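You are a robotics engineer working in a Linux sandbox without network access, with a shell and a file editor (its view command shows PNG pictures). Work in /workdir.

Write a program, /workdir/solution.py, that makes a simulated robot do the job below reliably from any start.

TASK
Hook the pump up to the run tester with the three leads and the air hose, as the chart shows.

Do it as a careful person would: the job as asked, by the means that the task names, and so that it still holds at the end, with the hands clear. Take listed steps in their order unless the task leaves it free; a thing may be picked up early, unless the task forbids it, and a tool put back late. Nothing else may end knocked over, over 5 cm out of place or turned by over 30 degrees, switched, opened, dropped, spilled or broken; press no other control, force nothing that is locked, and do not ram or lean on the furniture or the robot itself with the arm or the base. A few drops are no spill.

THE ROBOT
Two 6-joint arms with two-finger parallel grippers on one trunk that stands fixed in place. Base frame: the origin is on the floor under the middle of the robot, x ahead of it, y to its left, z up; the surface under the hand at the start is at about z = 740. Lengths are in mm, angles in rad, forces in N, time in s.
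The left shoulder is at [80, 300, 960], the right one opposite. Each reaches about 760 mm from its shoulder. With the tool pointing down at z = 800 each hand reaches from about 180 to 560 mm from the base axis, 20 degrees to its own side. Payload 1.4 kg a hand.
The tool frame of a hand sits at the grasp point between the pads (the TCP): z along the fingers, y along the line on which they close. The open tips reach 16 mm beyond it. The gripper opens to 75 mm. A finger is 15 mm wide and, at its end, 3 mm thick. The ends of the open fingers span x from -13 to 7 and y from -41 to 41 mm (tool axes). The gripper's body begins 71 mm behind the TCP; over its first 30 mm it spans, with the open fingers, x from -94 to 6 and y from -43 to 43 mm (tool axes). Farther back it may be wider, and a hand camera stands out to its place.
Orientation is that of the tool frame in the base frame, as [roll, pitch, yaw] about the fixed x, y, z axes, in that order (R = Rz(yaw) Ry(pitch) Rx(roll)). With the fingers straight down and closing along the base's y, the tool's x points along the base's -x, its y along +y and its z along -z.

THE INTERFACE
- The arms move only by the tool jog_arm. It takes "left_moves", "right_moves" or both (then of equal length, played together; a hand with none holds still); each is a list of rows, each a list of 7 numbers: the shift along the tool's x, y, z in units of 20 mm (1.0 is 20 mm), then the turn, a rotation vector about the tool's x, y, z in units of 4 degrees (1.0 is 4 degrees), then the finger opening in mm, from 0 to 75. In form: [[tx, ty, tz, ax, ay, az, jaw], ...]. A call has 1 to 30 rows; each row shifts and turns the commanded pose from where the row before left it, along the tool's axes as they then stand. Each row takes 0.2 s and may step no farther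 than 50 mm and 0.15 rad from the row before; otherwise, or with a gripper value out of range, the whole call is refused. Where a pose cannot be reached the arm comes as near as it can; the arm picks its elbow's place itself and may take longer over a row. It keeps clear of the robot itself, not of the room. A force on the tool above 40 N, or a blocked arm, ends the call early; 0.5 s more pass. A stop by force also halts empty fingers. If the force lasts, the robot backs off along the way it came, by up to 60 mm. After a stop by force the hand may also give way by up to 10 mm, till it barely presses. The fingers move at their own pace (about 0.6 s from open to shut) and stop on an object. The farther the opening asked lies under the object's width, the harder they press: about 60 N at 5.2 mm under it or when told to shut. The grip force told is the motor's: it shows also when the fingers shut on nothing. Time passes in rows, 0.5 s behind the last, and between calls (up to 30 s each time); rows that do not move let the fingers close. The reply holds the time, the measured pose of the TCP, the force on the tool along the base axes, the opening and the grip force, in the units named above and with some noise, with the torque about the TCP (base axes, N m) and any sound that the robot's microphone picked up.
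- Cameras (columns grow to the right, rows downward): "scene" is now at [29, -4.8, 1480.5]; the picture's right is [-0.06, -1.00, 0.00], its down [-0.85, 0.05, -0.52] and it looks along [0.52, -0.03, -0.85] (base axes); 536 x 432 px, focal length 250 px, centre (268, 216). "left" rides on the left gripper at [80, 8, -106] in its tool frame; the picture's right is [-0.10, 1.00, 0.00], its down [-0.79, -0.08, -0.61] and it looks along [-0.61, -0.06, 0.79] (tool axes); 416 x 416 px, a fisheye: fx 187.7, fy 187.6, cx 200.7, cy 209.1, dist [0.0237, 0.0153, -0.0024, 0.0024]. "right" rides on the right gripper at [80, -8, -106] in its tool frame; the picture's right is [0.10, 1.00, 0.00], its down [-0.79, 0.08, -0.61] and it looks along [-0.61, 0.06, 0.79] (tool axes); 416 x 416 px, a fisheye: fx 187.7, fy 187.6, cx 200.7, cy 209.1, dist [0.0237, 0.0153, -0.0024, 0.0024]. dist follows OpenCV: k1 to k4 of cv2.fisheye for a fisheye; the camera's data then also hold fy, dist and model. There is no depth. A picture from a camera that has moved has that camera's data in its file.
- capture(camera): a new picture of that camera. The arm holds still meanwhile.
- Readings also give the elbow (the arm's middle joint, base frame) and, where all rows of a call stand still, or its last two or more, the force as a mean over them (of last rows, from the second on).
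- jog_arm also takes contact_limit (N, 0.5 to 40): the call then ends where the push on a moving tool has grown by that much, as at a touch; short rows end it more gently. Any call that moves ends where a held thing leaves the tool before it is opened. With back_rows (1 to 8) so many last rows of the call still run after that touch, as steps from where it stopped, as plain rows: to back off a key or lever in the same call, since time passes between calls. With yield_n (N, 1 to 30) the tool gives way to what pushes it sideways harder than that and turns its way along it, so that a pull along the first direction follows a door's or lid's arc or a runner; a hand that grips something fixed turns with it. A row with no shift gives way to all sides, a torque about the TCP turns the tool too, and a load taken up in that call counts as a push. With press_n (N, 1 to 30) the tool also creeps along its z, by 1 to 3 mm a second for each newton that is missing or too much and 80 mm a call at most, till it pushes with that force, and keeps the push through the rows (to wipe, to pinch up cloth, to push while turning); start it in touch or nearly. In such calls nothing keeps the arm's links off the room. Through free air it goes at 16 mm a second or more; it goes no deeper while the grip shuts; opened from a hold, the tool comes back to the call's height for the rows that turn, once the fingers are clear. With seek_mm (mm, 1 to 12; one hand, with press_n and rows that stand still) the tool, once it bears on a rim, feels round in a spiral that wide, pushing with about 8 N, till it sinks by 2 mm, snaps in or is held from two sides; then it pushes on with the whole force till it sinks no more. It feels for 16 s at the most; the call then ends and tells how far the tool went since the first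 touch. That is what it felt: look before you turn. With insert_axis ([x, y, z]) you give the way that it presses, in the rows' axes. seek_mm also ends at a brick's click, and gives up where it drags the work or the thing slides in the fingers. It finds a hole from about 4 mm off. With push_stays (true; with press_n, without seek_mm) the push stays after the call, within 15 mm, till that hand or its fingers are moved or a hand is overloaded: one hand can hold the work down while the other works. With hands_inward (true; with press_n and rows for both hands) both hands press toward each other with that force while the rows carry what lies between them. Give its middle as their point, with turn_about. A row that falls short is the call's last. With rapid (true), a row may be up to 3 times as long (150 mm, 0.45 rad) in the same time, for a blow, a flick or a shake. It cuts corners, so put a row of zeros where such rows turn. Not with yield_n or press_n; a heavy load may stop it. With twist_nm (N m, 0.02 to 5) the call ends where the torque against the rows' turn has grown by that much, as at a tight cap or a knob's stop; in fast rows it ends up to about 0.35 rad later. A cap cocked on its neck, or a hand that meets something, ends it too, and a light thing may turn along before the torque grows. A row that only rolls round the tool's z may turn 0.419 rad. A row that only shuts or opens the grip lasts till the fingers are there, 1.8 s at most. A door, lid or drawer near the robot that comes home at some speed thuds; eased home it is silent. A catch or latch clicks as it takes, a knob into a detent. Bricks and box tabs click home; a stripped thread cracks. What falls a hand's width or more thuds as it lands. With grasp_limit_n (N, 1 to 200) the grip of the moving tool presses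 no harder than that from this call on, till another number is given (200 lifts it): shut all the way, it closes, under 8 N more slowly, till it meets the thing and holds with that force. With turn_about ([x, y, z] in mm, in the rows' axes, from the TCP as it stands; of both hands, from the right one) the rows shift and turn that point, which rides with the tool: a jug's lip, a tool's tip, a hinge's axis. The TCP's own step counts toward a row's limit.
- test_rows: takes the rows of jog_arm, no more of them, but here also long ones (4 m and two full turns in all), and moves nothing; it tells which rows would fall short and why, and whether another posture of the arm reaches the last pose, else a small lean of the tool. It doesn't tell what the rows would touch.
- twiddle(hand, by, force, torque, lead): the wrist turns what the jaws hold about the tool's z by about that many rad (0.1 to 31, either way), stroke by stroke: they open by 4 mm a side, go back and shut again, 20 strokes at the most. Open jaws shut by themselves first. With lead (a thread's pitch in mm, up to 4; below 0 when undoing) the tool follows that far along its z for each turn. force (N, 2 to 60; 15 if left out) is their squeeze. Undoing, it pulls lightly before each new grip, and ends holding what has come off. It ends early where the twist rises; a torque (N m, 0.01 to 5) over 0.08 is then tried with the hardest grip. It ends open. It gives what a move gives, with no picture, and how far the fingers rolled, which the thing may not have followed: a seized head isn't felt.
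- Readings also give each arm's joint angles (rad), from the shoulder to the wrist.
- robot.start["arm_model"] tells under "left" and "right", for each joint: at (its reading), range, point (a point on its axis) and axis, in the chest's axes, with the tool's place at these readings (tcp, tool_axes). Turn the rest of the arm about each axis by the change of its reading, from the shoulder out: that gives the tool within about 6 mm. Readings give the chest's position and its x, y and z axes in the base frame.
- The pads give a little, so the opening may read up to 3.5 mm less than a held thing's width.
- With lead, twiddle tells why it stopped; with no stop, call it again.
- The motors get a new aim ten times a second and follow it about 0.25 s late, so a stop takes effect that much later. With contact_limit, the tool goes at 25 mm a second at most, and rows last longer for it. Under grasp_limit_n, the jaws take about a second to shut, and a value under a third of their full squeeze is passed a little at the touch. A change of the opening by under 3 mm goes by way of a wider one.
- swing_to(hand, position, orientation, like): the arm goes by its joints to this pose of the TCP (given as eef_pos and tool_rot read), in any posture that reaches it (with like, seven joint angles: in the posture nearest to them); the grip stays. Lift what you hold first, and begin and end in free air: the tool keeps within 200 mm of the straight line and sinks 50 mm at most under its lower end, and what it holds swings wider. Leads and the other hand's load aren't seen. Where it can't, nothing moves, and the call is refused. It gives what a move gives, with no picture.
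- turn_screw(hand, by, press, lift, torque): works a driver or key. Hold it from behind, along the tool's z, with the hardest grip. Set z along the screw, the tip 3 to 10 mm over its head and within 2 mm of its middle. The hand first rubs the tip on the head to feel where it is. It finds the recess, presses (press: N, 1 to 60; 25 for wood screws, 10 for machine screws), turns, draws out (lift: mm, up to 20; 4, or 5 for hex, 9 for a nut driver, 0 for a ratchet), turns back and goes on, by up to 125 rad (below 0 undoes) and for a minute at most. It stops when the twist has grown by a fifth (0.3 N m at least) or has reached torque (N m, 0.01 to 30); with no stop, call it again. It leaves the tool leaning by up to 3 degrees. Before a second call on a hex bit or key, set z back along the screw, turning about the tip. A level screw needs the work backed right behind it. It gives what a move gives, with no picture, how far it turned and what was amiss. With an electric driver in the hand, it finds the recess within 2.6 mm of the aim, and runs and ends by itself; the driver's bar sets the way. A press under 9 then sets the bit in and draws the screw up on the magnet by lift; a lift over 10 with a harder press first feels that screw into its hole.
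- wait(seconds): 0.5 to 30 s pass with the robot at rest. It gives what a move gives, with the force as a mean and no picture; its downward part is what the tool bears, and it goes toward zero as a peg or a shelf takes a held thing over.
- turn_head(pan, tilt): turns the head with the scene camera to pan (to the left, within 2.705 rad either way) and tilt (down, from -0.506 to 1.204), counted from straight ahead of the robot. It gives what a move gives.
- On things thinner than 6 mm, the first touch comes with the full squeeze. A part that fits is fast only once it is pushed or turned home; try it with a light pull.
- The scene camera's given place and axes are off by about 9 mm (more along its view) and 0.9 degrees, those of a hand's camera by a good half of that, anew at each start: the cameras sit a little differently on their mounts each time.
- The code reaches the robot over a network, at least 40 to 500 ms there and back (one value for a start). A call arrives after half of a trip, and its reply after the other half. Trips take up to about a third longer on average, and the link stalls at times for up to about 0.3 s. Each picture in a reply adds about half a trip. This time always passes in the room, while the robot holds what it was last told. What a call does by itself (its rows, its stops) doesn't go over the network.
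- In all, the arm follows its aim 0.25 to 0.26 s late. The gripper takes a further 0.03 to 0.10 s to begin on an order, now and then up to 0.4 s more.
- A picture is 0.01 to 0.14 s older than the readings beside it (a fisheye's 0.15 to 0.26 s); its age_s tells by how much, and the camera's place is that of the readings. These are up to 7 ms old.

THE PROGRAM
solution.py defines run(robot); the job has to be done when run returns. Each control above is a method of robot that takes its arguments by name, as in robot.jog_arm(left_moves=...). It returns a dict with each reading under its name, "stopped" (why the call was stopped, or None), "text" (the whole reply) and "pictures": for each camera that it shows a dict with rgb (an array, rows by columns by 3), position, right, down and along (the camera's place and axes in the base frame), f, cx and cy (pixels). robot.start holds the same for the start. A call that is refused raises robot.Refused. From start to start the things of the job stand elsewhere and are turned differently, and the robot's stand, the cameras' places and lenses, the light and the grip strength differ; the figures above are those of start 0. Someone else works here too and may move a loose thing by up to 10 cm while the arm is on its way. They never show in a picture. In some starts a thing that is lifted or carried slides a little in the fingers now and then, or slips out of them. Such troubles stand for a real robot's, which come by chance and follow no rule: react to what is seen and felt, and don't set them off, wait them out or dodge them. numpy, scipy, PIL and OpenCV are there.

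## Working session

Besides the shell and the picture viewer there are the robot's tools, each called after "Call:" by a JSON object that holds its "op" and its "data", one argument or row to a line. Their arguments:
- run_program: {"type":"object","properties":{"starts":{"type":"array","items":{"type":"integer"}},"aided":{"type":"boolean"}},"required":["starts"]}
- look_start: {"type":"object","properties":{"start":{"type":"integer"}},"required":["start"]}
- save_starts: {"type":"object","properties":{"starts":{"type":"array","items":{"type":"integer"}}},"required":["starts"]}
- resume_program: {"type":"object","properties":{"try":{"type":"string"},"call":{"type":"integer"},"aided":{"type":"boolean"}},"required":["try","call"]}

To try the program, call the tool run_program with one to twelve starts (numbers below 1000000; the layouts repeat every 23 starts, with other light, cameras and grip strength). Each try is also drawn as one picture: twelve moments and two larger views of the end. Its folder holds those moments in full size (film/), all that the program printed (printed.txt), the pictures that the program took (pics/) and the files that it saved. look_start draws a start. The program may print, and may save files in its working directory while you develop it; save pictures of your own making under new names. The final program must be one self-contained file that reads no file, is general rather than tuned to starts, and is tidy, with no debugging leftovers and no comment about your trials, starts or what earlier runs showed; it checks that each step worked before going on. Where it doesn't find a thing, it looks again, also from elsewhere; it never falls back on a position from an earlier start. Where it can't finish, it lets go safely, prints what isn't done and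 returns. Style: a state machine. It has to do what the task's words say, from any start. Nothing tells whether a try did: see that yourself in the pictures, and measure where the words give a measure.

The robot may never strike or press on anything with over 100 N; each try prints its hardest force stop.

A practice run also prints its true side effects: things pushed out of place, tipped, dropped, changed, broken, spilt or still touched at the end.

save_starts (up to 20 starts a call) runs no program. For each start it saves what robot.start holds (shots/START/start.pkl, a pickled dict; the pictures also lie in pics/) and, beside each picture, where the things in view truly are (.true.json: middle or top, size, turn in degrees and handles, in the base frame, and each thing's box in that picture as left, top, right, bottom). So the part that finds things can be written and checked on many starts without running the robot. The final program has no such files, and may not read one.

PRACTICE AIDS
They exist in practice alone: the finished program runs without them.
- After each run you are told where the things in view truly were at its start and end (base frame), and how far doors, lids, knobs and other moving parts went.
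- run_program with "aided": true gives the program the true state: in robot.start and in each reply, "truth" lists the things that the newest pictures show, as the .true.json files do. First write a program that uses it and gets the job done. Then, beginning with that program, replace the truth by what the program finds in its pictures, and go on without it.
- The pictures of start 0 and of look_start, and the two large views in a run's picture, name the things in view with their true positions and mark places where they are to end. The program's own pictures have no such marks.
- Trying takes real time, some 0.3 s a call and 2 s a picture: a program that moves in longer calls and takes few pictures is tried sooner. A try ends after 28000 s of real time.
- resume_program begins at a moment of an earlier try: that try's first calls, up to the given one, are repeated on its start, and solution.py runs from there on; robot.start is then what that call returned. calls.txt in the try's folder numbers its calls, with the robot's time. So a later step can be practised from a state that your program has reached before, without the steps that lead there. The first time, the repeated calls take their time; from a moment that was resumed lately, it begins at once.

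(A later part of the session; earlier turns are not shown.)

Call:
{"op": "run_program", "data": {
  "starts": [5,7,8,9,10,14,15,16,18,20,21,22],
  "aided": true
}}

```text
start 5: the program ran to its end; ended at 2453 s after 871 calls; force stops 1, the hardest at 49 N; side effects: none; picture: runs/027_start5/film.png
truly, at the start (base frame, mm): red test lead middle [363.0, 390.0, 743.0]; red plug middle [359.0, 246.0, 746.0], turned 7.0 degrees; red plug middle [403.0, 253.0, 746.0], turned 8.0 degrees; blue test lead middle [505.0, -187.0, 743.0]; blue plug middle [477.0, -47.0, 746.0], turned 2.0 degrees; blue plug middle [521.0, -45.0, 746.0], turned 2.0 degrees; purple test lead middle [392.0, 481.0, 744.0]; purple plug middle [447.0, 349.0, 746.0], turned 25.0 degrees; purple plug middle [484.0, 372.0, 746.0], turned 33.0 degrees; yellow air hose middle [417.0, -166.0, 744.0]; hose plug middle [339.0, -47.0, 747.0], turned 26.0 degrees; hose plug middle [379.0, -27.0, 747.0], turned 25.0 degrees; finished twin pump middle [587.0, 222.0, 859.0], turned -90.0 degrees
truly, at the end (base frame, mm): red test lead middle [453.0, 84.0, 792.0]; red plug middle [519.0, 272.0, 802.0], turned 92.0 degrees; red plug middle [519.0, -54.0, 802.0], turned 91.0 degrees; blue test lead middle [425.0, 73.0, 766.0]; blue plug middle [520.0, 244.0, 802.0], turned -89.0 degrees; blue plug middle [518.0, -90.0, 802.0], turned 87.0 degrees; purple test lead middle [418.0, 102.0, 777.0]; purple plug middle [519.0, -18.0, 802.0], turned 90.0 degrees; purple plug middle [519.0, 216.0, 802.0], turned 92.0 degrees; yellow air hose middle [333.0, -130.0, 763.0]; hose plug middle [517.0, -138.0, 801.0], turned -90.0 degrees; hose plug middle [362.0, -171.0, 751.0],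 turned -132.0 degrees
real 4441 t 2453 calls 871 pics 129 plugged [2, 2, 2, 1] setbacks [0, 1, 0, 12] rounds 40

start 7: the program ran to its end; ended at 1183 s after 498 calls; force stops 0; side effects: none; picture: runs/027_start7/film.png
truly, at the start (base frame, mm): red test lead middle [357.0, 352.0, 743.0]; red plug middle [308.0, 217.0, 746.0], turned -11.0 degrees; red plug middle [352.0, 209.0, 746.0], turned -11.0 degrees; blue test lead middle [222.0, -190.0, 733.0]; blue plug middle [261.0, -53.0, 746.0], turned -28.0 degrees; blue plug middle [300.0, -74.0, 746.0], turned -28.0 degrees; purple test lead middle [546.0, 463.0, 743.0]; purple plug middle [447.0, 358.0, 746.0], turned -35.0 degrees; purple plug middle [484.0, 334.0, 746.0], turned -34.0 degrees; yellow air hose middle [512.0, -223.0, 744.0]; hose plug middle [464.0, -89.0, 747.0], turned 11.0 degrees; hose plug middle [508.0, -80.0, 747.0], turned 11.0 degrees; finished twin pump middle [587.0, 222.0, 859.0], turned -90.0 degrees
truly, at the end (base frame, mm): red test lead middle [413.0, 109.0, 772.0]; red plug middle [518.0, -54.0, 802.0], turned 89.0 degrees; red plug middle [520.0, 272.0, 802.0], turned 91.0 degrees; blue test lead middle [416.0, 75.0, 776.0]; blue plug middle [520.0, 244.0, 802.0], turned -90.0 degrees; blue plug middle [519.0, -90.0, 802.0], turned -90.0 degrees; purple test lead middle [453.0, 59.0, 782.0]; purple plug middle [518.0, 216.0, 802.0], turned 92.0 degrees; purple plug middle [519.0, -18.0, 802.0], turned 90.0 degrees; yellow air hose middle [452.0, 9.0, 778.0]; hose plug middle [519.0, -138.0, 802.0], turned -93.0 degrees; hose plug middle [519.0, 184.0, 802.0], turned 91.0 degrees
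real 2662 t 1183 calls 498 pics 77 plugged [2, 2, 2, 2] setbacks [0, 0, 1, 1] rounds 15

start 8: the program ran to its end; ended at 1507 s after 554 calls; force stops 0; side effects: none; picture: runs/027_start8/film.png
truly, at the start (base frame, mm): red test lead middle [318.0, 233.0, 743.0]; red plug middle [365.0, 98.0, 746.0], turned 28.0 degrees; red plug middle [404.0, 118.0, 746.0], turned 28.0 degrees; blue test lead middle [338.0, -288.0, 743.0]; blue plug middle [237.0, -187.0, 746.0], turned 36.0 degrees; blue plug middle [272.0, -161.0, 746.0], turned 36.0 degrees; purple test lead middle [391.0, 395.0, 743.0]; purple plug middle [372.0, 253.0, 746.0], turned 1.0 degrees; purple plug middle [416.0, 254.0, 746.0], turned 1.0 degrees; yellow air hose middle [438.0, -213.0, 744.0]; hose plug middle [349.0, -102.0, 747.0], turned 30.0 degrees; hose plug middle [387.0, -80.0, 747.0], turned 30.0 degrees; finished twin pump middle [537.0, 172.0, 859.0], turned -90.0 degrees
truly, at the end (base frame, mm): red test lead middle [370.0, 46.0, 773.0]; red plug middle [469.0, -104.0, 802.0], turned 91.0 degrees; red plug middle [469.0, 222.0, 802.0], turned 92.0 degrees; blue test lead middle [382.0, 20.0, 788.0]; blue plug middle [469.0, 194.0, 802.0], turned 91.0 degrees; blue plug middle [469.0, -140.0, 802.0], turned -91.0 degrees; purple test lead middle [371.0, 33.0, 775.0]; purple plug middle [469.0, -68.0, 802.0], turned 90.0 degrees; purple plug middle [469.0, 166.0, 802.0], turned 92.0 degrees; yellow air hose middle [381.0, -28.0, 784.0]; hose plug middle [469.0, -188.0, 801.0], turned 86.0 degrees; hose plug middle [468.0, 133.0, 802.0], turned 92.0 degrees
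real 3265 t 1507 calls 554 pics 84 plugged [2, 2, 2, 2] setbacks [0, 4, 1, 1] rounds 21

start 9: the program ran to its end; ended at 1245 s after 523 calls; force stops 1, the hardest at 181 N; side effects: none; picture: runs/027_start9/film.png
truly, at the start (base frame, mm): red test lead middle [394.0, 461.0, 743.0]; red plug middle [312.0, 344.0, 746.0], turned -26.0 degrees; red plug middle [352.0, 325.0, 746.0], turned -26.0 degrees; blue test lead middle [305.0, -176.0, 743.0]; blue plug middle [215.0, -65.0, 746.0], turned 30.0 degrees; blue plug middle [253.0, -43.0, 746.0], turned 30.0 degrees; purple test lead middle [546.0, 556.0, 743.0]; purple plug middle [505.0, 419.0, 746.0], turned -8.0 degrees; purple plug middle [549.0, 413.0, 746.0], turned -8.0 degrees; yellow air hose middle [340.0, -221.0, 746.0]; hose plug middle [406.0, -94.0, 748.0], turned -40.0 degrees; hose plug middle [443.0, -120.0, 747.0], turned -36.0 degrees; finished twin pump middle [537.0, 222.0, 859.0], turned -90.0 degrees
truly, at the end (base frame, mm): red test lead middle [397.0, 107.0, 788.0]; red plug middle [469.0, -54.0, 802.0], turned 90.0 degrees; red plug middle [469.0, 272.0, 802.0], turned 91.0 degrees; blue test lead middle [406.0, 103.0, 804.0]; blue plug middle [468.0, 244.0, 802.0], turned -90.0 degrees; blue plug middle [469.0, -90.0, 802.0], turned -91.0 degrees; purple test lead middle [407.0, 122.0, 785.0]; purple plug middle [469.0, 216.0, 802.0], turned 90.0 degrees; purple plug middle [469.0, -18.0, 802.0], turned 90.0 degrees; yellow air hose middle [360.0, 23.0, 771.0]; hose plug middle [469.0, 183.0, 801.0], turned -84.0 degrees; hose plug middle [469.0, -138.0, 801.0], turned -87.0 degrees; head gasket middle [405.0, -820.0, 758.0], turned -90.0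 degrees
real 2801 t 1245 calls 523 pics 79 plugged [2, 2, 2, 2] setbacks [0, 2, 1, 0] rounds 18

start 10: the program ran to its end; ended at 2364 s after 919 calls; force stops 0; side effects: none; picture: runs/027_start10/film.png
truly, at the start (base frame, mm): red test lead middle [415.0, 393.0, 743.0]; red plug middle [321.0, 285.0, 746.0], turned -32.0 degrees; red plug middle [359.0, 262.0, 746.0], turned -32.0 degrees; blue test lead middle [395.0, -230.0, 743.0]; blue plug middle [453.0, -100.0, 746.0], turned -28.0 degrees; blue plug middle [490.0, -123.0, 746.0], turned -34.0 degrees; purple test lead middle [479.0, 273.0, 743.0]; purple plug middle [443.0, 141.0, 746.0], turned -19.0 degrees; purple plug middle [484.0, 127.0, 746.0], turned -19.0 degrees; yellow air hose middle [371.0, -194.0, 746.0]; hose plug middle [329.0, -57.0, 747.0], turned 9.0 degrees; hose plug middle [373.0, -51.0, 747.0], turned 9.0 degrees
truly, at the end (base frame, mm): red test lead middle [463.0, 43.0, 794.0]; red plug middle [519.0, -104.0, 802.0], turned -91.0 degrees; red plug middle [519.0, 222.0, 802.0], turned -89.0 degrees; blue test lead middle [479.0, 58.0, 801.0]; blue plug middle [519.0, 193.0, 802.0], turned -88.0 degrees; blue plug middle [517.0, -139.0, 802.0], turned -91.0 degrees; purple test lead middle [407.0, 23.0, 765.0]; purple plug middle [519.0, -68.0, 802.0], turned -90.0 degrees; purple plug middle [519.0, 166.0, 801.0], turned -95.0 degrees; yellow air hose middle [442.0, -26.0, 790.0]; hose plug middle [518.0, -187.0, 802.0], turned 91.0 degrees; hose plug middle [519.0, 134.0, 802.0], turned -91.0 degrees
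real 5033 t 2364 calls 919 pics 128 plugged [2, 2, 2, 2] setbacks [1, 5, 1, 3] rounds 35

start 14: the program ran to its end; ended at 2373 s after 939 calls; force stops 0; side effects: none; picture: runs/027_start14/film.png
truly, at the start (base frame, mm): red test lead middle [338.0, 543.0, 743.0]; red plug middle [383.0, 407.0, 746.0], turned 27.0 degrees; red plug middle [422.0, 428.0, 746.0], turned 27.0 degrees; blue test lead middle [504.0, -156.0, 743.0]; blue plug middle [465.0, -28.0, 746.0], turned 21.0 degrees; blue plug middle [506.0, -12.0, 746.0], turned 21.0 degrees; purple test lead middle [485.0, 459.0, 743.0]; purple plug middle [444.0, 321.0, 746.0], turned -8.0 degrees; purple plug middle [487.0, 315.0, 746.0], turned -8.0 degrees; yellow air hose middle [347.0, -134.0, 744.0]; hose plug middle [368.0, 7.0, 747.0], turned -18.0 degrees; hose plug middle [410.0, -6.0, 747.0], turned -18.0 degrees; finished twin pump middle [587.0, 272.0, 859.0], turned -90.0 degrees
truly, at the end (base frame, mm): red test lead middle [420.0, 134.0, 766.0]; red plug middle [519.0, -4.0, 802.0], turned -92.0 degrees; red plug middle [516.0, 321.0, 802.0], turned 92.0 degrees; blue test lead middle [448.0, 125.0, 786.0]; blue plug middle [517.0, -40.0, 802.0], turned 91.0 degrees; blue plug middle [519.0, 294.0, 802.0], turned -90.0 degrees; purple test lead middle [456.0, 92.0, 777.0]; purple plug middle [518.0, 265.0, 802.0], turned 93.0 degrees; purple plug middle [519.0, 32.0, 802.0], turned -90.0 degrees; yellow air hose middle [442.0, 90.0, 784.0]; hose plug middle [519.0, -87.0, 802.0], turned -89.0 degrees; hose plug middle [518.0, 233.0, 801.0], turned -90.0 degrees; head gasket middle [455.0, -770.0, 758.0], turned -90.0 degrees
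real 4970 t 2373 calls 939 pics 130 plugged [2, 2, 2, 2] setbacks [0, 6, 2, 1] rounds 34

start 15: the program ran to its end; ended at 2415 s after 909 calls; force stops 0; side effects: hk pump tipped; hk pump was pushed out of place; hk purple lead is still touched; picture: runs/027_start15/film.png
truly, at the start (base frame, mm): red test lead middle [387.0, 350.0, 743.0]; red plug middle [305.0, 233.0, 746.0], turned -26.0 degrees; red plug middle [344.0, 214.0, 746.0], turned -26.0 degrees; blue test lead middle [400.0, -326.0, 743.0]; blue plug middle [381.0, -184.0, 746.0], turned -1.0 degrees; blue plug middle [425.0, -185.0, 746.0], turned -1.0 degrees; purple test lead middle [513.0, 420.0, 743.0]; purple plug middle [432.0, 302.0, 746.0], turned -26.0 degrees; purple plug middle [472.0, 283.0, 746.0], turned -26.0 degrees; yellow air hose middle [343.0, -172.0, 744.0]; hose plug middle [318.0, -31.0, 747.0], turned 1.0 degrees; hose plug middle [363.0, -30.0, 747.0], turned 1.0 degrees; finished twin pump middle [587.0, 222.0, 859.0], turned -90.0 degrees
truly, at the end (base frame, mm): red test lead middle [469.0, 130.0, 766.0]; red plug middle [519.0, -53.0, 802.0], turned 88.0 degrees; red plug middle [512.0, 318.0, 761.0], turned 57.0 degrees; blue test lead middle [450.0, 102.0, 761.0]; blue plug middle [519.0, -90.0, 802.0], turned -89.0 degrees; blue plug middle [509.0, 291.0, 761.0], turned -113.0 degrees; purple test lead middle [424.0, 310.0, 782.0]; purple plug middle [533.0, 353.0, 815.0], turned -15.0 degrees; purple plug middle [430.0, 396.0, 750.0], turned -96.0 degrees; yellow air hose middle [441.0, 46.0, 766.0]; hose plug middle [519.0, -137.0, 802.0], turned -91.0 degrees; hose plug middle [500.0, 230.0, 761.0], turned -32.0 degrees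; finished twin pump middle [525.0, 266.0, 848.0], turned -97.0 degrees; head gasket middle [455.0, -820.0, 758.0], turned -90.0 degrees
real 4604 t 2415 calls 909 pics 176 plugged [2, 2, 1, 2] setbacks [1, 1, 13, 2] rounds 41

start 16: the program ran to its end; ended at 1560 s after 551 calls; force stops 1, the hardest at 149 N; side effects: none; picture: runs/027_start16/film.png
truly, at the start (base frame, mm): red test lead middle [327.0, 405.0, 743.0]; red plug middle [263.0, 277.0, 746.0], turned -18.0 degrees; red plug middle [305.0, 264.0, 746.0], turned -18.0 degrees; blue test lead middle [316.0, -236.0, 743.0]; blue plug middle [219.0, -130.0, 746.0], turned 28.0 degrees; blue plug middle [257.0, -106.0, 746.0], turned 33.0 degrees; purple test lead middle [398.0, 500.0, 743.0]; purple plug middle [426.0, 360.0, 746.0], turned 16.0 degrees; purple plug middle [468.0, 375.0, 746.0], turned 22.0 degrees; yellow air hose middle [319.0, -181.0, 746.0]; hose plug middle [336.0, -40.0, 747.0], turned -18.0 degrees; hose plug middle [380.0, -51.0, 747.0], turned -15.0 degrees; finished twin pump middle [537.0, 222.0, 859.0], turned -90.0 degrees
truly, at the end (base frame, mm): red test lead middle [407.0, 82.0, 786.0]; red plug middle [468.0, -54.0, 802.0], turned 90.0 degrees; red plug middle [469.0, 272.0, 802.0], turned -90.0 degrees; blue test lead middle [390.0, 91.0, 770.0]; blue plug middle [469.0, -90.0, 802.0], turned -89.0 degrees; blue plug middle [469.0, 244.0, 802.0], turned 89.0 degrees; purple test lead middle [398.0, 77.0, 765.0]; purple plug middle [469.0, -18.0, 801.0], turned -91.0 degrees; purple plug middle [469.0, 216.0, 802.0], turned 90.0 degrees; yellow air hose middle [381.0, 25.0, 776.0]; hose plug middle [469.0, -137.0, 802.0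], turned -91.0 degrees; hose plug middle [469.0, 183.0, 802.0], turned -87.0 degrees; head gasket middle [405.0, -820.0, 758.0], turned -90.0 degrees
real 3050 t 1560 calls 551 pics 95 plugged [2, 2, 2, 2] setbacks [6, 0, 0, 1] rounds 27

start 18: the program ran to its end; ended at 755 s after 307 calls; force stops 0; side effects: none; picture: runs/027_start18/film.png
truly, at the start (base frame, mm): red test lead middle [426.0, 189.0, 743.0]; red plug middle [396.0, 49.0, 746.0], turned -3.0 degrees; red plug middle [440.0, 46.0, 746.0], turned -3.0 degrees; blue test lead middle [402.0, -425.0, 743.0]; blue plug middle [345.0, -294.0, 746.0], turned 15.0 degrees; blue plug middle [388.0, -283.0, 746.0], turned 15.0 degrees; purple test lead middle [497.0, 317.0, 743.0]; purple plug middle [439.0, 186.0, 746.0], turned -21.0 degrees; purple plug middle [481.0, 175.0, 746.0], turned -15.0 degrees; yellow air hose middle [418.0, -315.0, 744.0]; hose plug middle [362.0, -181.0, 747.0], turned -4.0 degrees; hose plug middle [406.0, -184.0, 747.0], turned -4.0 degrees; finished twin pump middle [587.0, 72.0, 859.0], turned -90.0 degrees
truly, at the end (base frame, mm): red test lead middle [439.0, -40.0, 776.0]; red plug middle [520.0, 122.0, 802.0], turned 91.0 degrees; red plug middle [519.0, -204.0, 802.0], turned -85.0 degrees; blue test lead middle [415.0, -74.0, 774.0]; blue plug middle [520.0, 94.0, 802.0], turned -90.0 degrees; blue plug middle [519.0, -240.0, 802.0], turned -90.0 degrees; purple test lead middle [484.0, -12.0, 808.0]; purple plug middle [519.0, -168.0, 802.0], turned -91.0 degrees; purple plug middle [519.0, 66.0, 802.0], turned 91.0 degrees; yellow air hose middle [433.0, -130.0, 782.0]; hose plug middle [519.0, -288.0, 802.0], turned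 -91.0 degrees; hose plug middle [520.0, 34.0, 802.0], turned -88.0 degrees
real 1689 t 755 calls 307 pics 56 plugged [2, 2, 2, 2] setbacks [0, 0, 0, 0] rounds 12

start 20: the program ran to its end; ended at 1596 s after 564 calls; force stops 0; side effects: none; picture: runs/027_start20/film.png
truly, at the start (base frame, mm): red test lead middle [316.0, 288.0, 743.0]; red plug middle [316.0, 145.0, 746.0], turned 9.0 degrees; red plug middle [359.0, 152.0, 746.0], turned 9.0 degrees; blue test lead middle [470.0, -291.0, 743.0]; blue plug middle [407.0, -162.0, 746.0], turned 18.0 degrees; blue plug middle [449.0, -149.0, 746.0], turned 17.0 degrees; purple test lead middle [445.0, 484.0, 743.0]; purple plug middle [483.0, 346.0, 746.0], turned 24.0 degrees; purple plug middle [523.0, 363.0, 746.0], turned 24.0 degrees; yellow air hose middle [424.0, -211.0, 745.0]; hose plug middle [351.0, -88.0, 747.0], turned 22.0 degrees; hose plug middle [391.0, -71.0, 747.0], turned 22.0 degrees; finished twin pump middle [537.0, 172.0, 859.0], turned -90.0 degrees
truly, at the end (base frame, mm): red test lead middle [388.0, 59.0, 773.0]; red plug middle [468.0, 222.0, 802.0], turned 92.0 degrees; red plug middle [469.0, -104.0, 802.0], turned 90.0 degrees; blue test lead middle [388.0, 16.0, 788.0]; blue plug middle [469.0, 194.0, 802.0], turned 91.0 degrees; blue plug middle [469.0, -140.0, 802.0], turned 89.0 degrees; purple test lead middle [366.0, 48.0, 764.0]; purple plug middle [470.0, 166.0, 802.0], turned 92.0 degrees; purple plug middle [469.0, -68.0, 802.0], turned 90.0 degrees; yellow air hose middle [388.0, -17.0, 782.0]; hose plug middle [469.0, -187.0, 802.0], turned -91.0 degrees; hose plug middle [469.0, 134.0, 802.0], turned 91.0 degrees
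real 3184 t 1595 calls 564 pics 94 plugged [2, 2, 2, 2] setbacks [0, 7, 0, 4] rounds 26

start 21: the program ran to its end; ended at 1147 s after 408 calls; force stops 1, the hardest at 40 N; side effects: none; picture: runs/027_start21/film.png
truly, at the start (base frame, mm): red test lead middle [420.0, 428.0, 743.0]; red plug middle [347.0, 307.0, 746.0], turned -21.0 degrees; red plug middle [387.0, 287.0, 746.0], turned -22.0 degrees; blue test lead middle [414.0, -185.0, 743.0]; blue plug middle [352.0, -56.0, 746.0], turned 17.0 degrees; blue plug middle [395.0, -44.0, 746.0], turned 17.0 degrees; purple test lead middle [463.0, 561.0, 744.0]; purple plug middle [468.0, 418.0, 746.0], turned 3.0 degrees; purple plug middle [498.0, 423.0, 746.0], turned 8.0 degrees; yellow air hose middle [433.0, -87.0, 745.0]; hose plug middle [362.0, 38.0, 747.0], turned -2.0 degrees; hose plug middle [406.0, 36.0, 747.0], turned -2.0 degrees; finished twin pump middle [587.0, 272.0, 859.0], turned -90.0 degrees
truly, at the end (base frame, mm): red test lead middle [441.0, 165.0, 778.0]; red plug middle [519.0, -4.0, 802.0], turned 90.0 degrees; red plug middle [519.0, 322.0, 802.0], turned 90.0 degrees; blue test lead middle [447.0, 127.0, 788.0]; blue plug middle [516.0, -40.0, 802.0], turned -89.0 degrees; blue plug middle [519.0, 294.0, 802.0], turned -89.0 degrees; purple test lead middle [440.0, 154.0, 774.0]; purple plug middle [519.0, 266.0, 802.0], turned 90.0 degrees; purple plug middle [518.0, 32.0, 802.0], turned 88.0 degrees; yellow air hose middle [443.0, 65.0, 778.0]; hose plug middle [519.0, -87.0, 802.0], turned -91.0 degrees; hose plug middle [519.0, 233.0, 802.0], turned -86.0 degrees; head gasket middle [455.0, -770.0, 758.0], turned -90.0 degrees
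real 2222 t 1147 calls 408 pics 67 plugged [2, 2, 2, 2] setbacks [0, 2, 0, 0] rounds 17

start 22: the program ran to its end; ended at 1435 s after 532 calls; force stops 0; side effects: none; picture: runs/027_start22/film.png
truly, at the start (base frame, mm): red test lead middle [326.0, 279.0, 743.0]; red plug middle [330.0, 136.0, 746.0], turned 10.0 degrees; red plug middle [373.0, 144.0, 746.0], turned 10.0 degrees; blue test lead middle [360.0, -356.0, 743.0]; blue plug middle [302.0, -226.0, 746.0], turned 15.0 degrees; blue plug middle [345.0, -214.0, 746.0], turned 15.0 degrees; purple test lead middle [452.0, 229.0, 743.0]; purple plug middle [455.0, 86.0, 746.0], turned 10.0 degrees; purple plug middle [498.0, 93.0, 746.0], turned 10.0 degrees; yellow air hose middle [485.0, -329.0, 744.0]; hose plug middle [444.0, -192.0, 747.0], turned 8.0 degrees; hose plug middle [488.0, -186.0, 747.0], turned 8.0 degrees; finished twin pump middle [587.0, 122.0, 859.0], turned -90.0 degrees
truly, at the end (base frame, mm): red test lead middle [439.0, 25.0, 776.0]; red plug middle [518.0, 171.0, 802.0], turned 93.0 degrees; red plug middle [519.0, -154.0, 802.0], turned 91.0 degrees; blue test lead middle [443.0, 9.0, 784.0]; blue plug middle [515.0, 143.0, 802.0], turned -89.0 degrees; blue plug middle [517.0, -190.0, 802.0], turned -91.0 degrees; purple test lead middle [445.0, -18.0, 796.0]; purple plug middle [519.0, -118.0, 801.0], turned -90.0 degrees; purple plug middle [517.0, 115.0, 802.0], turned -89.0 degrees; yellow air hose middle [429.0, -78.0, 778.0]; hose plug middle [518.0, 83.0, 802.0], turned 96.0 degrees; hose plug middle [518.0, -237.0, 802.0], turned 89.0 degrees
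real 2891 t 1435 calls 532 pics 84 plugged [2, 2, 2, 2] setbacks [0, 0, 5, 0] rounds 23
```

```bash
cd /workdir; ls; wc -l src/*.py; python3 dev/brief.py 027 | head -100
```

```text
dev
pics
runs
shots
solution.py
src
start0
v
   16 src/a_head.py
  172 src/b_geom.py
   83 src/c_panel.py
  219 src/d_plugs.py
  274 src/e_arm.py
  158 src/f_plan.py
  466 src/g_job.py
   72 src/y_faces.py
    4 src/z_run.py
 1464 total
##### 027_start10
#58 purp move L73 (477,127,-109) l-20>(394,210,-60) o12
#75 blue move R74 (496,-108,58)>(422,0,60) o11
#93 blue plug R-5 (420,-10,78)>NEUTRAL o10 OK12
#118 blue move R43 (456,-86,63) l25>(450,-35,0) o11
#135 blue plug L-7 (452,-36,5)>U2 o12 OK18
#162 purp plug L-6 (397,205,-48)>Z2 o11 z0.0/p12 OK15
#187 purp move L75 (425,143,-101) l-20>(394,280,60) o11 <pop>
#212 VERIFY !! verify: the blue lead has come out of U2
#219 purp plug R94 (405,269,82)>START !! pick: the fingers came down on something
#229 purp move L107 (394,256,83) l20>(450,140,60) o11
#248 purp plug R102 (459,144,59)>START o11 z2.8/p10 miss0(1,-1,-4) OK15
#293 blue move R124 (444,73,115) l0>(394,-105,-60) o11
#318 SEARCH blue pull R110 (437,-62,121) l-20>(366,-175,121) o4 !! lay_down: the arm fell short PUT_DOWN
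#341 blue move R40 (372,-329,38) l0>(394,-280,-60) o11
#359 blue move R32 (392,-268,-13) l0>(422,-245,-60) o11
#376 blue plug L1 (438,-237,-22)>U2 !! pick: the fingers came down on something
#386 blue plug L41 (436,-234,-20)>U2 !! pick: the fingers came down on something
#397 blue move R38 (429,-228,-16) l25>(450,-35,-30) o12
#414 red move L42 (347,259,-122) l0>(478,350,0) o11
#432 red plug L-8 (464,308,-52)>U1 o11 miss0(-3,1,-4) miss0(-0,1,-4) miss0(-4,0,-4) miss0(-5,2,-6) z-3.0/p-6 miss0(-11,1,-7) OK15
#518 red move L42 (271,303,163) l0>(394,245,60) o11
#534 red plug R65 (370,229,79)>LINE o11 z2.2/p-16 !! measure: the plug sits too far askew aside(394,140,60)
#558 red plug R-4 (372,99,96)>LINE o10 OK12
#582 blue plug L65 (457,-35,7)>U2 !! pick: the fingers shut to 2.7 mm
#602 blue move R48 (403,-45,-166) l-25>(394,-140,-60) o11
#620 blue plug L-7 (387,-143,-57)>U2 !! pick: the fingers shut to 2.3 mm
#634 blue move R32 (385,-110,-53) l0>(394,-175,-30) o11
#651 blue plug L-7 (392,-184,-30)>U2 o11 OK22
#679 hose plug R-6 (297,-45,102)>FLOW o13 OK22
#705 hose move R87 (361,-99,120) l0>(394,0,-30) o13
#724 <thud> hose plug L-5 (407,3,23)>OUT o14 miss0(6,2,-1) miss0(5,1,-1) miss0(2,-0,-2) miss0(1,1,-4) miss0(-7,2,-7) miss0(5,3,-2) miss0(-9,1,-5) miss0(-7,3,-5) !! withdraw: the plug does not go home aside(394,-140,-60)
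#841 hose move R71 (318,-310,-126) l0>(394,0,-60) !! pick: the fingers shut to 4.8 mm
#852 hose plug L66 (408,-112,22)>OUT o14 miss0(-2,2,-4) z-0.8/p-14 !! measure: the plug sits too far askew aside(394,0,-60)
#886 hose plug L66 (417,-1,-30)>OUT o14 OK18
#912 VERIFY !! All eight plugs are home. !! real 5033 t 2364 calls 919 pics 128 plugged [2, 2, 2, 2] setbacks [1, 5, 1, 3] rounds 35
##### 027_start14
#54 blue move R118 (505,3,113) l-20>(422,-105,60) o11
#71 purp move L84 (481,306,-97) l20>(394,280,60) o11
#88 purp move L103 (474,363,-170) l-49>(394,-210,60) o11
#107 purp plug R23 (279,-46,134)>START o11 miss0(-1,-1,-5) miss0(-2,-1,-6) miss0(-5,-0,-9) miss0(-10,-4,-10) miss0(-9,-6,-7) miss0(-12,-3,-9) z0.5/p-8 OK12
#200 purp move R42 (401,-223,51) l0>(394,70,-30) o11
#216 purp plug L-9 (384,60,-68)>Z2 o11 z3.5/p22 miss0(-18,-1,-14) miss0(-12,1,-4) z6.0/p22 !! measure: the plug sits too far askew aside(450,350,-30)
#255 purp plug L-9 (452,351,-30)>Z2 o11 miss0(-9,2,-5) z4.8/p22 z1.8/p14 !! measure: the plug sits too far askew aside(394,70,-60)
#289 purp pull L119 (428,141,52) l0>(282,-70,52) o2
#307 blue pull R124 (392,-135,119) l0>(394,-245,119) o2
#324 blue move R80 (365,-205,121) l0>(422,-175,-30) o11
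#343 blue plug R-2 (445,-25,63)>NEUTRAL o11 OK12
#368 blue pull R100 (321,-43,96) l0>(450,-280,96) o2
#383 blue move R34 (525,-305,15) l0>(394,-280,-60) o11
#399 blue plug L-10 (405,-294,-57)>U2 !! pick: the fingers came down on something
#409 blue move R27 (394,-283,-56) l0>(422,-245,-60) o11
#425 blue plug L-10 (429,-256,-57)>U2 o11 miss0(10,1,-2) miss0(5,-0,-2) miss0(-5,-2,-1) miss0(-4,-1,-1) miss0(-6,-1,-6) miss0(4,0,-2) miss0(10,-1,-2) miss0(10,0,-1) !! withdraw: the plug does not go home aside(394,70,-60)
#544 red plug L-4 (418,421,-63)>U1 o11 OK12
#567 red plug L-1 (379,399,-51)>LINE o11 OK12
#591 hose plug R-3 (371,22,74)>FLOW o13 OK15
#617 hose move R102 (394,-114,-148) l-25>(422,-175,-60) !! pick: the fingers shut to 4.6 mm
#630 hose pull R149 (439,-107,21) l25>(394,-210,21) o5
#648 hose move R47 (525,-175,13)>(394,-280,-60) o14
#664 hose pull L98 (405,-220,92) l-49>(394,-105,92) o5
#683 hose plug L-2 (407,-196,-97)>OUT o14 miss9(-10,2,-6) miss9(-9,-2,-3) OK22
#729 purp move R34 (336,-11,-139) l0>(394,-105,-60) o11
#745 purp plug L2 (382,-97,-110)>Z2 o11 miss0(-9,0,-4) miss0(-9,0,0) OK0
#802 blue move R168 (406,110,-66) l-25>(394,-35,-60) !! pick: the fingers came down on something
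#817 SEARCH blue plug L155 (406,103,-58)>U2 !! pick: the fingers came down on something
#831 SEARCH blue pull L173 (372,171,116) l0>(282,-70,116) o2 !! lay_down: the arm fell short PUT_DOWN
#853 blue pull R128 (315,96,167) l0>(366,-175,167) o2
#874 blue pull R199 (426,-39,82) l0>(422,-280,82) o2 !! lay_down: the arm fell short PUT_DOWN
#892 blue move R103 (411,-107,48) l0>(394,-35,0) o11
#910 blue plug L15 (380,-44,-9)>U2 o11 OK12
#932 VERIFY !! All eight plugs are home. !! real 4970 t 2373 calls 939 pics 130 plugged [2, 2, 2, 2] setbacks [0, 6, 2, 1] rounds 34
##### 027_start15
#58 purp move L83 (454,275,-117) l20>(394,210,60) o11
#77 purp pull L241 (375,194,16) l25>(366,70,16) !! pick: the fingers shut to 4.7 mm
#90 purp pull L276 (377,199,30) l25>(394,70,30) !! pick: the fingers shut to 5.3 mm
#101 purp pull L326 (372,194,22) l25>(366,70,22) o2
#117 purp !! inspect: no way to grasp the purple lead purple (479,334,-175) L
#122 hose plug R-5 (304,-20,92)>FLOW o14 OK15
#148 hose move R39 (347,-19,95) l25>(450,-35,0) o14
#165 hose plug L-3 (456,-18,45)>OUT !! pick: the fingers came down on something
#177 hose plug L42 (457,-18,45)>OUT o14 <left the tool> !! bring: stopped in row 1 (left hand): the held thing left the
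#194 hose move R75 (454,-20,50)>(422,175,60) o14
#212 hose plug L9 (422,174,66)>OUT o14 miss0(3,3,2) miss0(3,2,2) OK15
#269 blue plug R-4 (374,-176,86)>NEUTRAL o11 OK15
#294 blue move R37 (436,-183,28) l25>(394,-280,-60) o11
#310 blue plug L-8 (401,-296,-61)>U2 !! pick: the fingers came down on something
#320 blue move R31 (391,-281,-60) l0>(394,-175,-60) o11
#336 blue plug L-8 (411,-187,-74)>U2 o11 OK12
#362 red move L42 (324,206,-117) l0>(478,455,-30) o11
#379 red plug L-9 (472,457,-59)>U1 o11 OK12
#404 red move L45 (288,230,-107) l0>(394,245,60) o12
#422 red plug R-3 (364,250,99)>LINE !! pick: the arm fell short
#436 red move L47 (364,251,99) l0>(422,420,30) o11
#460 red plug L1 (411,402,-31)>LINE o12 OK15
#485 purp plug R-1 (391,83,67)>START o12 None !! measure: the plug does not show between the fingers aside(394,-105,60) !! lay_down: the arm fell short PUT_DOWN
#508 purp move R49 (368,-92,139) l0>(394,-175,-30) o11
#527 purp plug L11 (413,-123,12)>Z2 o11 OK22
#554 purp !! inspect: no plug of the purple lead lies here purple (408,104,-105) L
#560 purp plug R46 (460,241,48)>START !! pick: the fingers came down on something
#572 purp !! inspect: no plug of the purple lead lies here purple (461,214,51) LTraceback (most recent call last):
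  File "/workdir/dev/brief.py", line 24, in <module>
    print(out.lstrip('\n'))
    ~~~~~^^^^^^^^^^^^^^^^^^
BrokenPipeError: [Errno 32] Broken pipe
```

```bash
cd /workdir; cat src/a_head.py src/e_arm.py
```

```text
"""Hook a pump up to a run tester with three leads and an air hose.

Poses are 4 x 4 matrices in the base frame (mm).  A plug's frame lies at its
shoulder, a socket's at its mouth; both have x along the way in and z up.
"""
import base64
import re
from dataclasses import dataclass, field
from itertools import product

import cv2
import numpy as np
from scipy.optimize import least_squares
from scipy.spatial.transform import Rotation

TABLE = 740.0


# --------------------------------------------------------------------- arms

class Setback(Exception):
    """A step did not work; the job may go on another way."""


FINGER = np.array([[7, 0, 16], [7, 3, 16], [-8, 0, 16], [-8, 3, 16], [6, 8, -5], [5, 25, -55], [5, 26, -70],
                   [5, 0, -70], [-70, 0, -48], [-88, 0, -66], [-88, 20, -66]], float)
BODY = corners((-94, 6, -46, 46, -105, -67))
EYE = np.array([80.0, 0, -106])
CAMERA = corners((66, 92, -24, 24, -122, -104))
WRIST = corners((-50, 45, -42, 42, -205, -115))
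HULL = np.vstack([filled(part) for part in (BODY, CAMERA, WRIST)])
FINGER_HULL = np.vstack([FINGER[:4], filled(FINGER)])
STIFFNESS = 1000 * np.array([80, 80, 80, 10, 10, 10])  # N mm per rad, joint by joint
SLACK = np.array([16, 20, 10, 22, 16, 12]) / 1000  # rad; a joint that turns back stands still for less than this
BACKLASH = 0.0023  # rad either way between motor and link, in the one joint that gravity does not load


def fingers(opening):
    return [(FINGER + [0, opening / 2, 0]) * [1, side, 1] for side in (1, -1)]


def lowest(poses, opening):
    """The height of the hand's lowest point over the table."""
    return carry(poses, np.vstack([*fingers(opening), HULL]))[..., 2].min(-1) - TABLE


class Arm:
    """One arm with its camera.  All its poses are true ones, by its calibration."""

    def __init__(self, robot, name):
        self.robot, self.name = robot, name
        self.side = 1 if name == 'left' else -1
        self.chain = Chain(robot.start['arm_model'][name], np.array(robot.start['chest position']))
        self.sightings, self.tips, self.touches = [], [], []
        self.balance = np.ones(3, np.float32)
        self.load = np.zeros(6)
        self.sounds = []
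        self.swivel = robot.start[name + '_joint angles'][0]
        self.note(robot.start)
        self.mount = inv(self.chain.forward(self.angles)) @ View(robot.start['pictures'][name]).pose
        self.adjust(np.zeros(13))
        self.jaw = min(75.0, self.opening)
        self.parking = shift(200, 540 * self.side, 1000) @ turn(z=55 * self.side) @ hand(20)

    def adjust(self, fit):
        """Take on a calibration: joint offsets, the camera's seat, and the error of its ranges in per cent."""
        self.fit, self.bias, self.stretch = fit, np.radians(fit[:6]), fit[12] / 100
        self.camera = self.mount @ shift(*fit[6:9]) @ turn(*fit[9:12])

    def note(self, reply):
        reading = shift(*reply[self.name + '_eef_pos'])
        reading[:3, :3] = Rotation.from_euler('xyz', reply[self.name + '_tool_rot']).as_matrix()
        motors = np.array(reply[self.name + '_joint angles'])[Chain.JOINTS]
        self.swivel = np.clip(self.swivel, motors[0] - BACKLASH, motors[0] + BACKLASH)
        self.lag = np.r_[motors[0] - self.swivel, np.zeros(5)]
        self.angles = self.chain.solve(reading[None], motors)[0][0] - self.lag
        self.opening = reply[self.name + '_opening']
        for heard in re.findall('heard:.*', reply.get('text', '')):
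            self.sounds += re.findall('snap|click|pop', heard)

    @property
    def pose(self):
        return self.chain.forward(self.angles + self.bias)

    @property
    def latched(self):
        return bool(self.sounds) and self.sounds[-1] != 'pop'

    def solve(self, poses):
        """Joint readings for true poses, and their room to the stops (below 0: out of reach)."""
        angles, reached = self.chain.solve(np.asarray(poses))
        angles -= self.bias
        return angles, np.where(reached, self.chain.room(angles), -1)

    def jog(self, rows, **options):
        reply = self.robot.jog_arm(**{self.name + '_moves': rows}, **options)
        self.note(reply)
        return reply['stopped']

    def still(self, count):
        return [[0.0] * 6 + [self.jaw]] * count

    def follow(self, postures, **options):
        """Go through these postures; tells why the arm stopped early, if it did."""
        poses = self.chain.forward(np.vstack([self.angles + self.load, postures]))
        steps = inv(poses[:-1]) @ poses[1:]
        rows = np.column_stack([steps[:, :3, 3] / 20, rotvec(steps) / 4, np.full(len(steps), self.jaw)]).tolist()
        rows += self.still(0 if options else 1)
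        self.load = np.zeros(6)
        for first in range(0, len(rows), 30):
            stopped = self.jog(rows[first:first + 30], **options)
            if stopped:
                return stopped
        return None

    def straight(self, goal, step, load=0.0):
        """Aims on the straight way to a pose, the last one beyond it by a load."""
        postures, room = self.solve(line(self.pose, goal, step, np.abs(load - self.load).max() / 0.025))
        if room.min() < -0.02:
            raise Setback('the arm does not reach')
        return postures + np.linspace(self.load, load + np.zeros(6), len(postures) + 1)[1:]

    def move(self, goal, step=15):
        stopped = self.follow(self.straight(goal, step))
        if stopped:
            raise Setback(stopped)

    def press(self, goal, force, point):
        """Aim at a pose and, by the give of the joints, beyond it, so as to bear on a point with a force."""
        _, pivots, axes = self.chain.links(self.angles + self.bias)
        aims = self.straight(goal, 3, np.cross(axes[0], point - pivots[0]) @ force / STIFFNESS)
        stopped = self.follow(aims)
        if not stopped:
            self.load = aims[-1] - self.angles
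        return stopped

    def rise(self, height):
        """Lift the hand straight up, or up and back as far as the arm reaches."""
        goals = np.array([shift(-back, 0, height * part) @ self.pose for part in (1, 0.5) for back in (0, 25)])
        self.move(goals[(self.solve(goals)[1] > 0).argmax()])

    def approach(self, goal, way):
        """Come to a pose along a way, each joint with its slack taken up, so that the hand can go straight on."""
        (before, there), room = self.solve([shift(*-way) @ goal, goal])
        if room.min() < -0.02:
            raise Setback('the arm does not reach')
        before += np.where(there > before - 0.001, -SLACK, SLACK)
        self.swivel = before[0]
        stopped = self.follow([*self.sweep([self.angles, before], 15), before, *self.sweep([before, there], 4), there])
        if stopped:
            raise Setback(stopped)

    def settle(self, goal, way, tolerances, tries):
        """Approach a pose again and again, till the hand is within the tolerances along x, y and z."""
        for _ in range(tries):
            self.approach(goal, way)
            if (np.abs(self.pose - goal)[:3, 3] < tolerances).all():
                break

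    def touch_down(self, goal):
        """Sink toward a pose that should put the fingertips on the table; tells how far above it they touch."""
        for _ in range(2):
            self.follow(self.straight(shift(z=-16) @ goal, 4), contact_limit=7)
            if self.pose[2, 3] < goal[2, 3] + 4:
                break
        return self.pose[2, 3] - goal[2, 3]

    def grip(self, opening):
        aim, self.jaw = self.angles + self.load, float(opening)
        self.jog(self.still(2))
        self.load = aim - self.angles

    def clearance(self, angles, opening, solids):
        """For each posture the least distance of hand, wrist and forearm from the solids."""
        if not len(angles):
            return np.zeros(0)
        poses, joints, axes = self.chain.links(angles + self.bias)
        blade = FINGER_HULL + [0, opening / 2, 0]
        points = carry(poses, np.vstack([HULL, blade, blade * [1, -1, 1]]))
        balls = np.concatenate([np.linspace(joints[:, 2], joints[:, 3], 6, axis=1),
                                np.linspace(joints[:, 3], joints[:, 4] + 28 * axes[:, 4], 3, axis=1)], 1)
        radii = np.r_[np.zeros(points.shape[1]), np.full(balls.shape[1], 54)]
        points = np.concatenate([points, balls], 1)
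        least = np.full(len(poses), np.inf)
        for frame, boxes in solids:
            local = carry(inv(frame), points).astype(np.float32)
            for box in np.reshape(boxes, (-1, 3, 2)).astype(np.float32):
                gaps = np.maximum(box[:, 0] - local, local - box[:, 1])
                outside = np.linalg.norm(np.maximum(gaps, 0), axis=2) + np.minimum(gaps.max(2), 0)
                least = np.minimum(least, (outside - radii).min(1))
        return least

    def sweep(self, postures, step):
        """Postures on the way through the given ones, near enough for a row each."""
        way = []
        for start, end in zip(postures, postures[1:]):
            poses = self.chain.forward(np.linspace(start, end, 11))
            moves = inv(poses[:-1]) @ poses[1:]
            longest = max(np.linalg.norm(moves[:, :3, 3], axis=1).max() / step,
                          np.linalg.norm(rotvec(moves), axis=1).max() / 6)
            way.extend(np.linspace(start, end, int(10 * longest) + 2)[1:])
        return np.array(way)

    def travel(self, goal, solids, margin=20, step=36, height=100):
        """Go to a pose through free air, over the cables, by the first of several ways that is clear."""
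        ends = np.array([self.pose, goal])
        ends[:, 2, 3] += np.maximum(0, height - lowest(ends, self.jaw))
        home = shift(300, 250 * self.side, 960) @ hand(15)
        raised = [shift(-back, 0, up) @ ends for back, up in ((0, 0), (45, 0), (0, 60), (60, 60), (110, 130), (0, 190))]
        for way in (*raised, *([first, home, last] for first, last in raised), []):
            postures, room = self.solve([*way, goal])
            if room[-1] < 0:
                break
            angles = self.sweep([self.angles, *postures[room >= 0]], step)
            check = np.vstack([self.angles, angles])
            gaps = self.clearance(check, self.jaw, solids)
            heights = lowest(self.chain.forward(check + self.bias), self.jaw)
            if (gaps.min() >= min(margin, gaps[0] - 1, gaps[-1] - 1)
                    and heights.min() >= min(40, heights[0] - 8, heights[-1] - 8)):
                stopped = self.follow(angles)
                if stopped or distance(self.pose, goal) > 25:
                    raise Setback(stopped or 'the arm fell short')
                return
        raise Setback('no free way')

    def look(self):
        view = View(self.robot.capture(camera=self.name)['pictures'][self.name])
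        self.angles = self.chain.solve((view.pose @ inv(self.mount))[None], self.angles)[0][0] - self.lag
        view.pose = self.pose @ self.camera
        for part in (*fingers(self.opening), BODY, WRIST):
            blot(view.free, view.image_of(carry(inv(self.camera), filled(part))))
        view.free[np.hypot(*(np.indices(view.free.shape).T - view.centre[::-1]).T) > 208] = 0
        view.free = cv2.erode(view.free, np.ones((7, 7)))
        return view

    def sight_tips(self):
        """Note where the fingertips show against the mat."""
        view = self.look()
        colour = blur(view.rgb - view.rgb.mean(2, keepdims=True), 0.6)
        along, across = np.meshgrid(np.arange(-26, 26, 0.25), np.arange(-22, 22, 0.25), indexing='ij')
        for side in (1, -1):
            tip = np.array([6.5, side * (self.opening / 2 + 1.5), 16])
            end, shaft = view.image_of(carry(inv(self.camera), [tip, tip + [0, 2 * side, -12]]))
            ahead = (end - shaft) / np.linalg.norm(end - shaft)
            aside = np.array([-ahead[1], ahead[0]])
            pixels = end + along[..., None] * ahead + across[..., None] * aside
            patch = np.linalg.norm(cv2.remap(colour, pixels.astype(np.float32), None, cv2.INTER_CUBIC), axis=2)
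            level = (np.median(patch[along > 0]) + np.percentile(patch[along < -18], 10)) / 2
            labels = cv2.connectedComponents((patch < level).astype(np.uint8))[1]
            if labels[0].any():
                finger = labels == np.bincount(labels[0][labels[0] > 0]).argmax()
                reach = along[finger].max()
                middle = across[finger & (along > reach - 4)].mean()
                self.tips.append((view, tip, end + reach * ahead + middle * aside))

    def tip_errors(self):
        if not self.tips:
            return np.zeros((0, 2))
        views, tips, pixels = zip(*self.tips)
        return views[0].image_of(carry(inv(self.camera), tips)) - pixels

    def misfit(self):
        """How far the calibration is from all that was seen and felt, in units of the expected error."""
        parts = [self.fit / [0.7, 0.7, 0.7, 2.5, 2.5, 3, 4, 4, 6, 0.35, 0.35, 0.35, 1.5], self.tip_errors() / 0.5]
        if self.sightings:
            panels, angles, seen = map(np.array, zip(*self.sightings))
            middles = np.array([[panel.middle] for panel in panels])
            seen[:, :3, 3] += self.stretch * carry(seen, middles)[:, 0]
            offsets = inv([panel.pose for panel in panels]) @ self.chain.forward(angles + self.bias) @ self.camera @ seen
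            parts += [(carry(offsets, middles) - middles) / 0.8, rotvec(offsets) / 0.7]
        if self.touches:
            parts.append(lowest(self.chain.forward(self.touches + self.bias), 22) / 0.8)
        return np.concatenate([part.ravel() for part in parts])


def refit(arms, panels):
    """Fit the calibration of the arms and the places of the panels together."""
    before = [panel.pose for panel in panels]

    def errors(values):
        moves = values[26:].reshape(2, 4)
        for arm, fit in zip(arms, values[:26].reshape(2, 13)):
            arm.adjust(fit.copy())
        for panel, pose, move in zip(panels, before, moves):
            panel.pose = pose @ shift(*move[:3]) @ turn(z=move[3])
        standing = [(panel.pose[2, 3] - TABLE - panel.height, heading(panel.pose) / 0.5) for panel in panels]
        return np.concatenate([moves[:, :2].ravel() / 100, *standing, *(arm.misfit() for arm in arms)])

    start = np.concatenate([*(arm.fit for arm in arms), np.zeros(8)])
    errors(least_squares(errors, start, loss='soft_l1', f_scale=1.5, ftol=1e-4).x)
```

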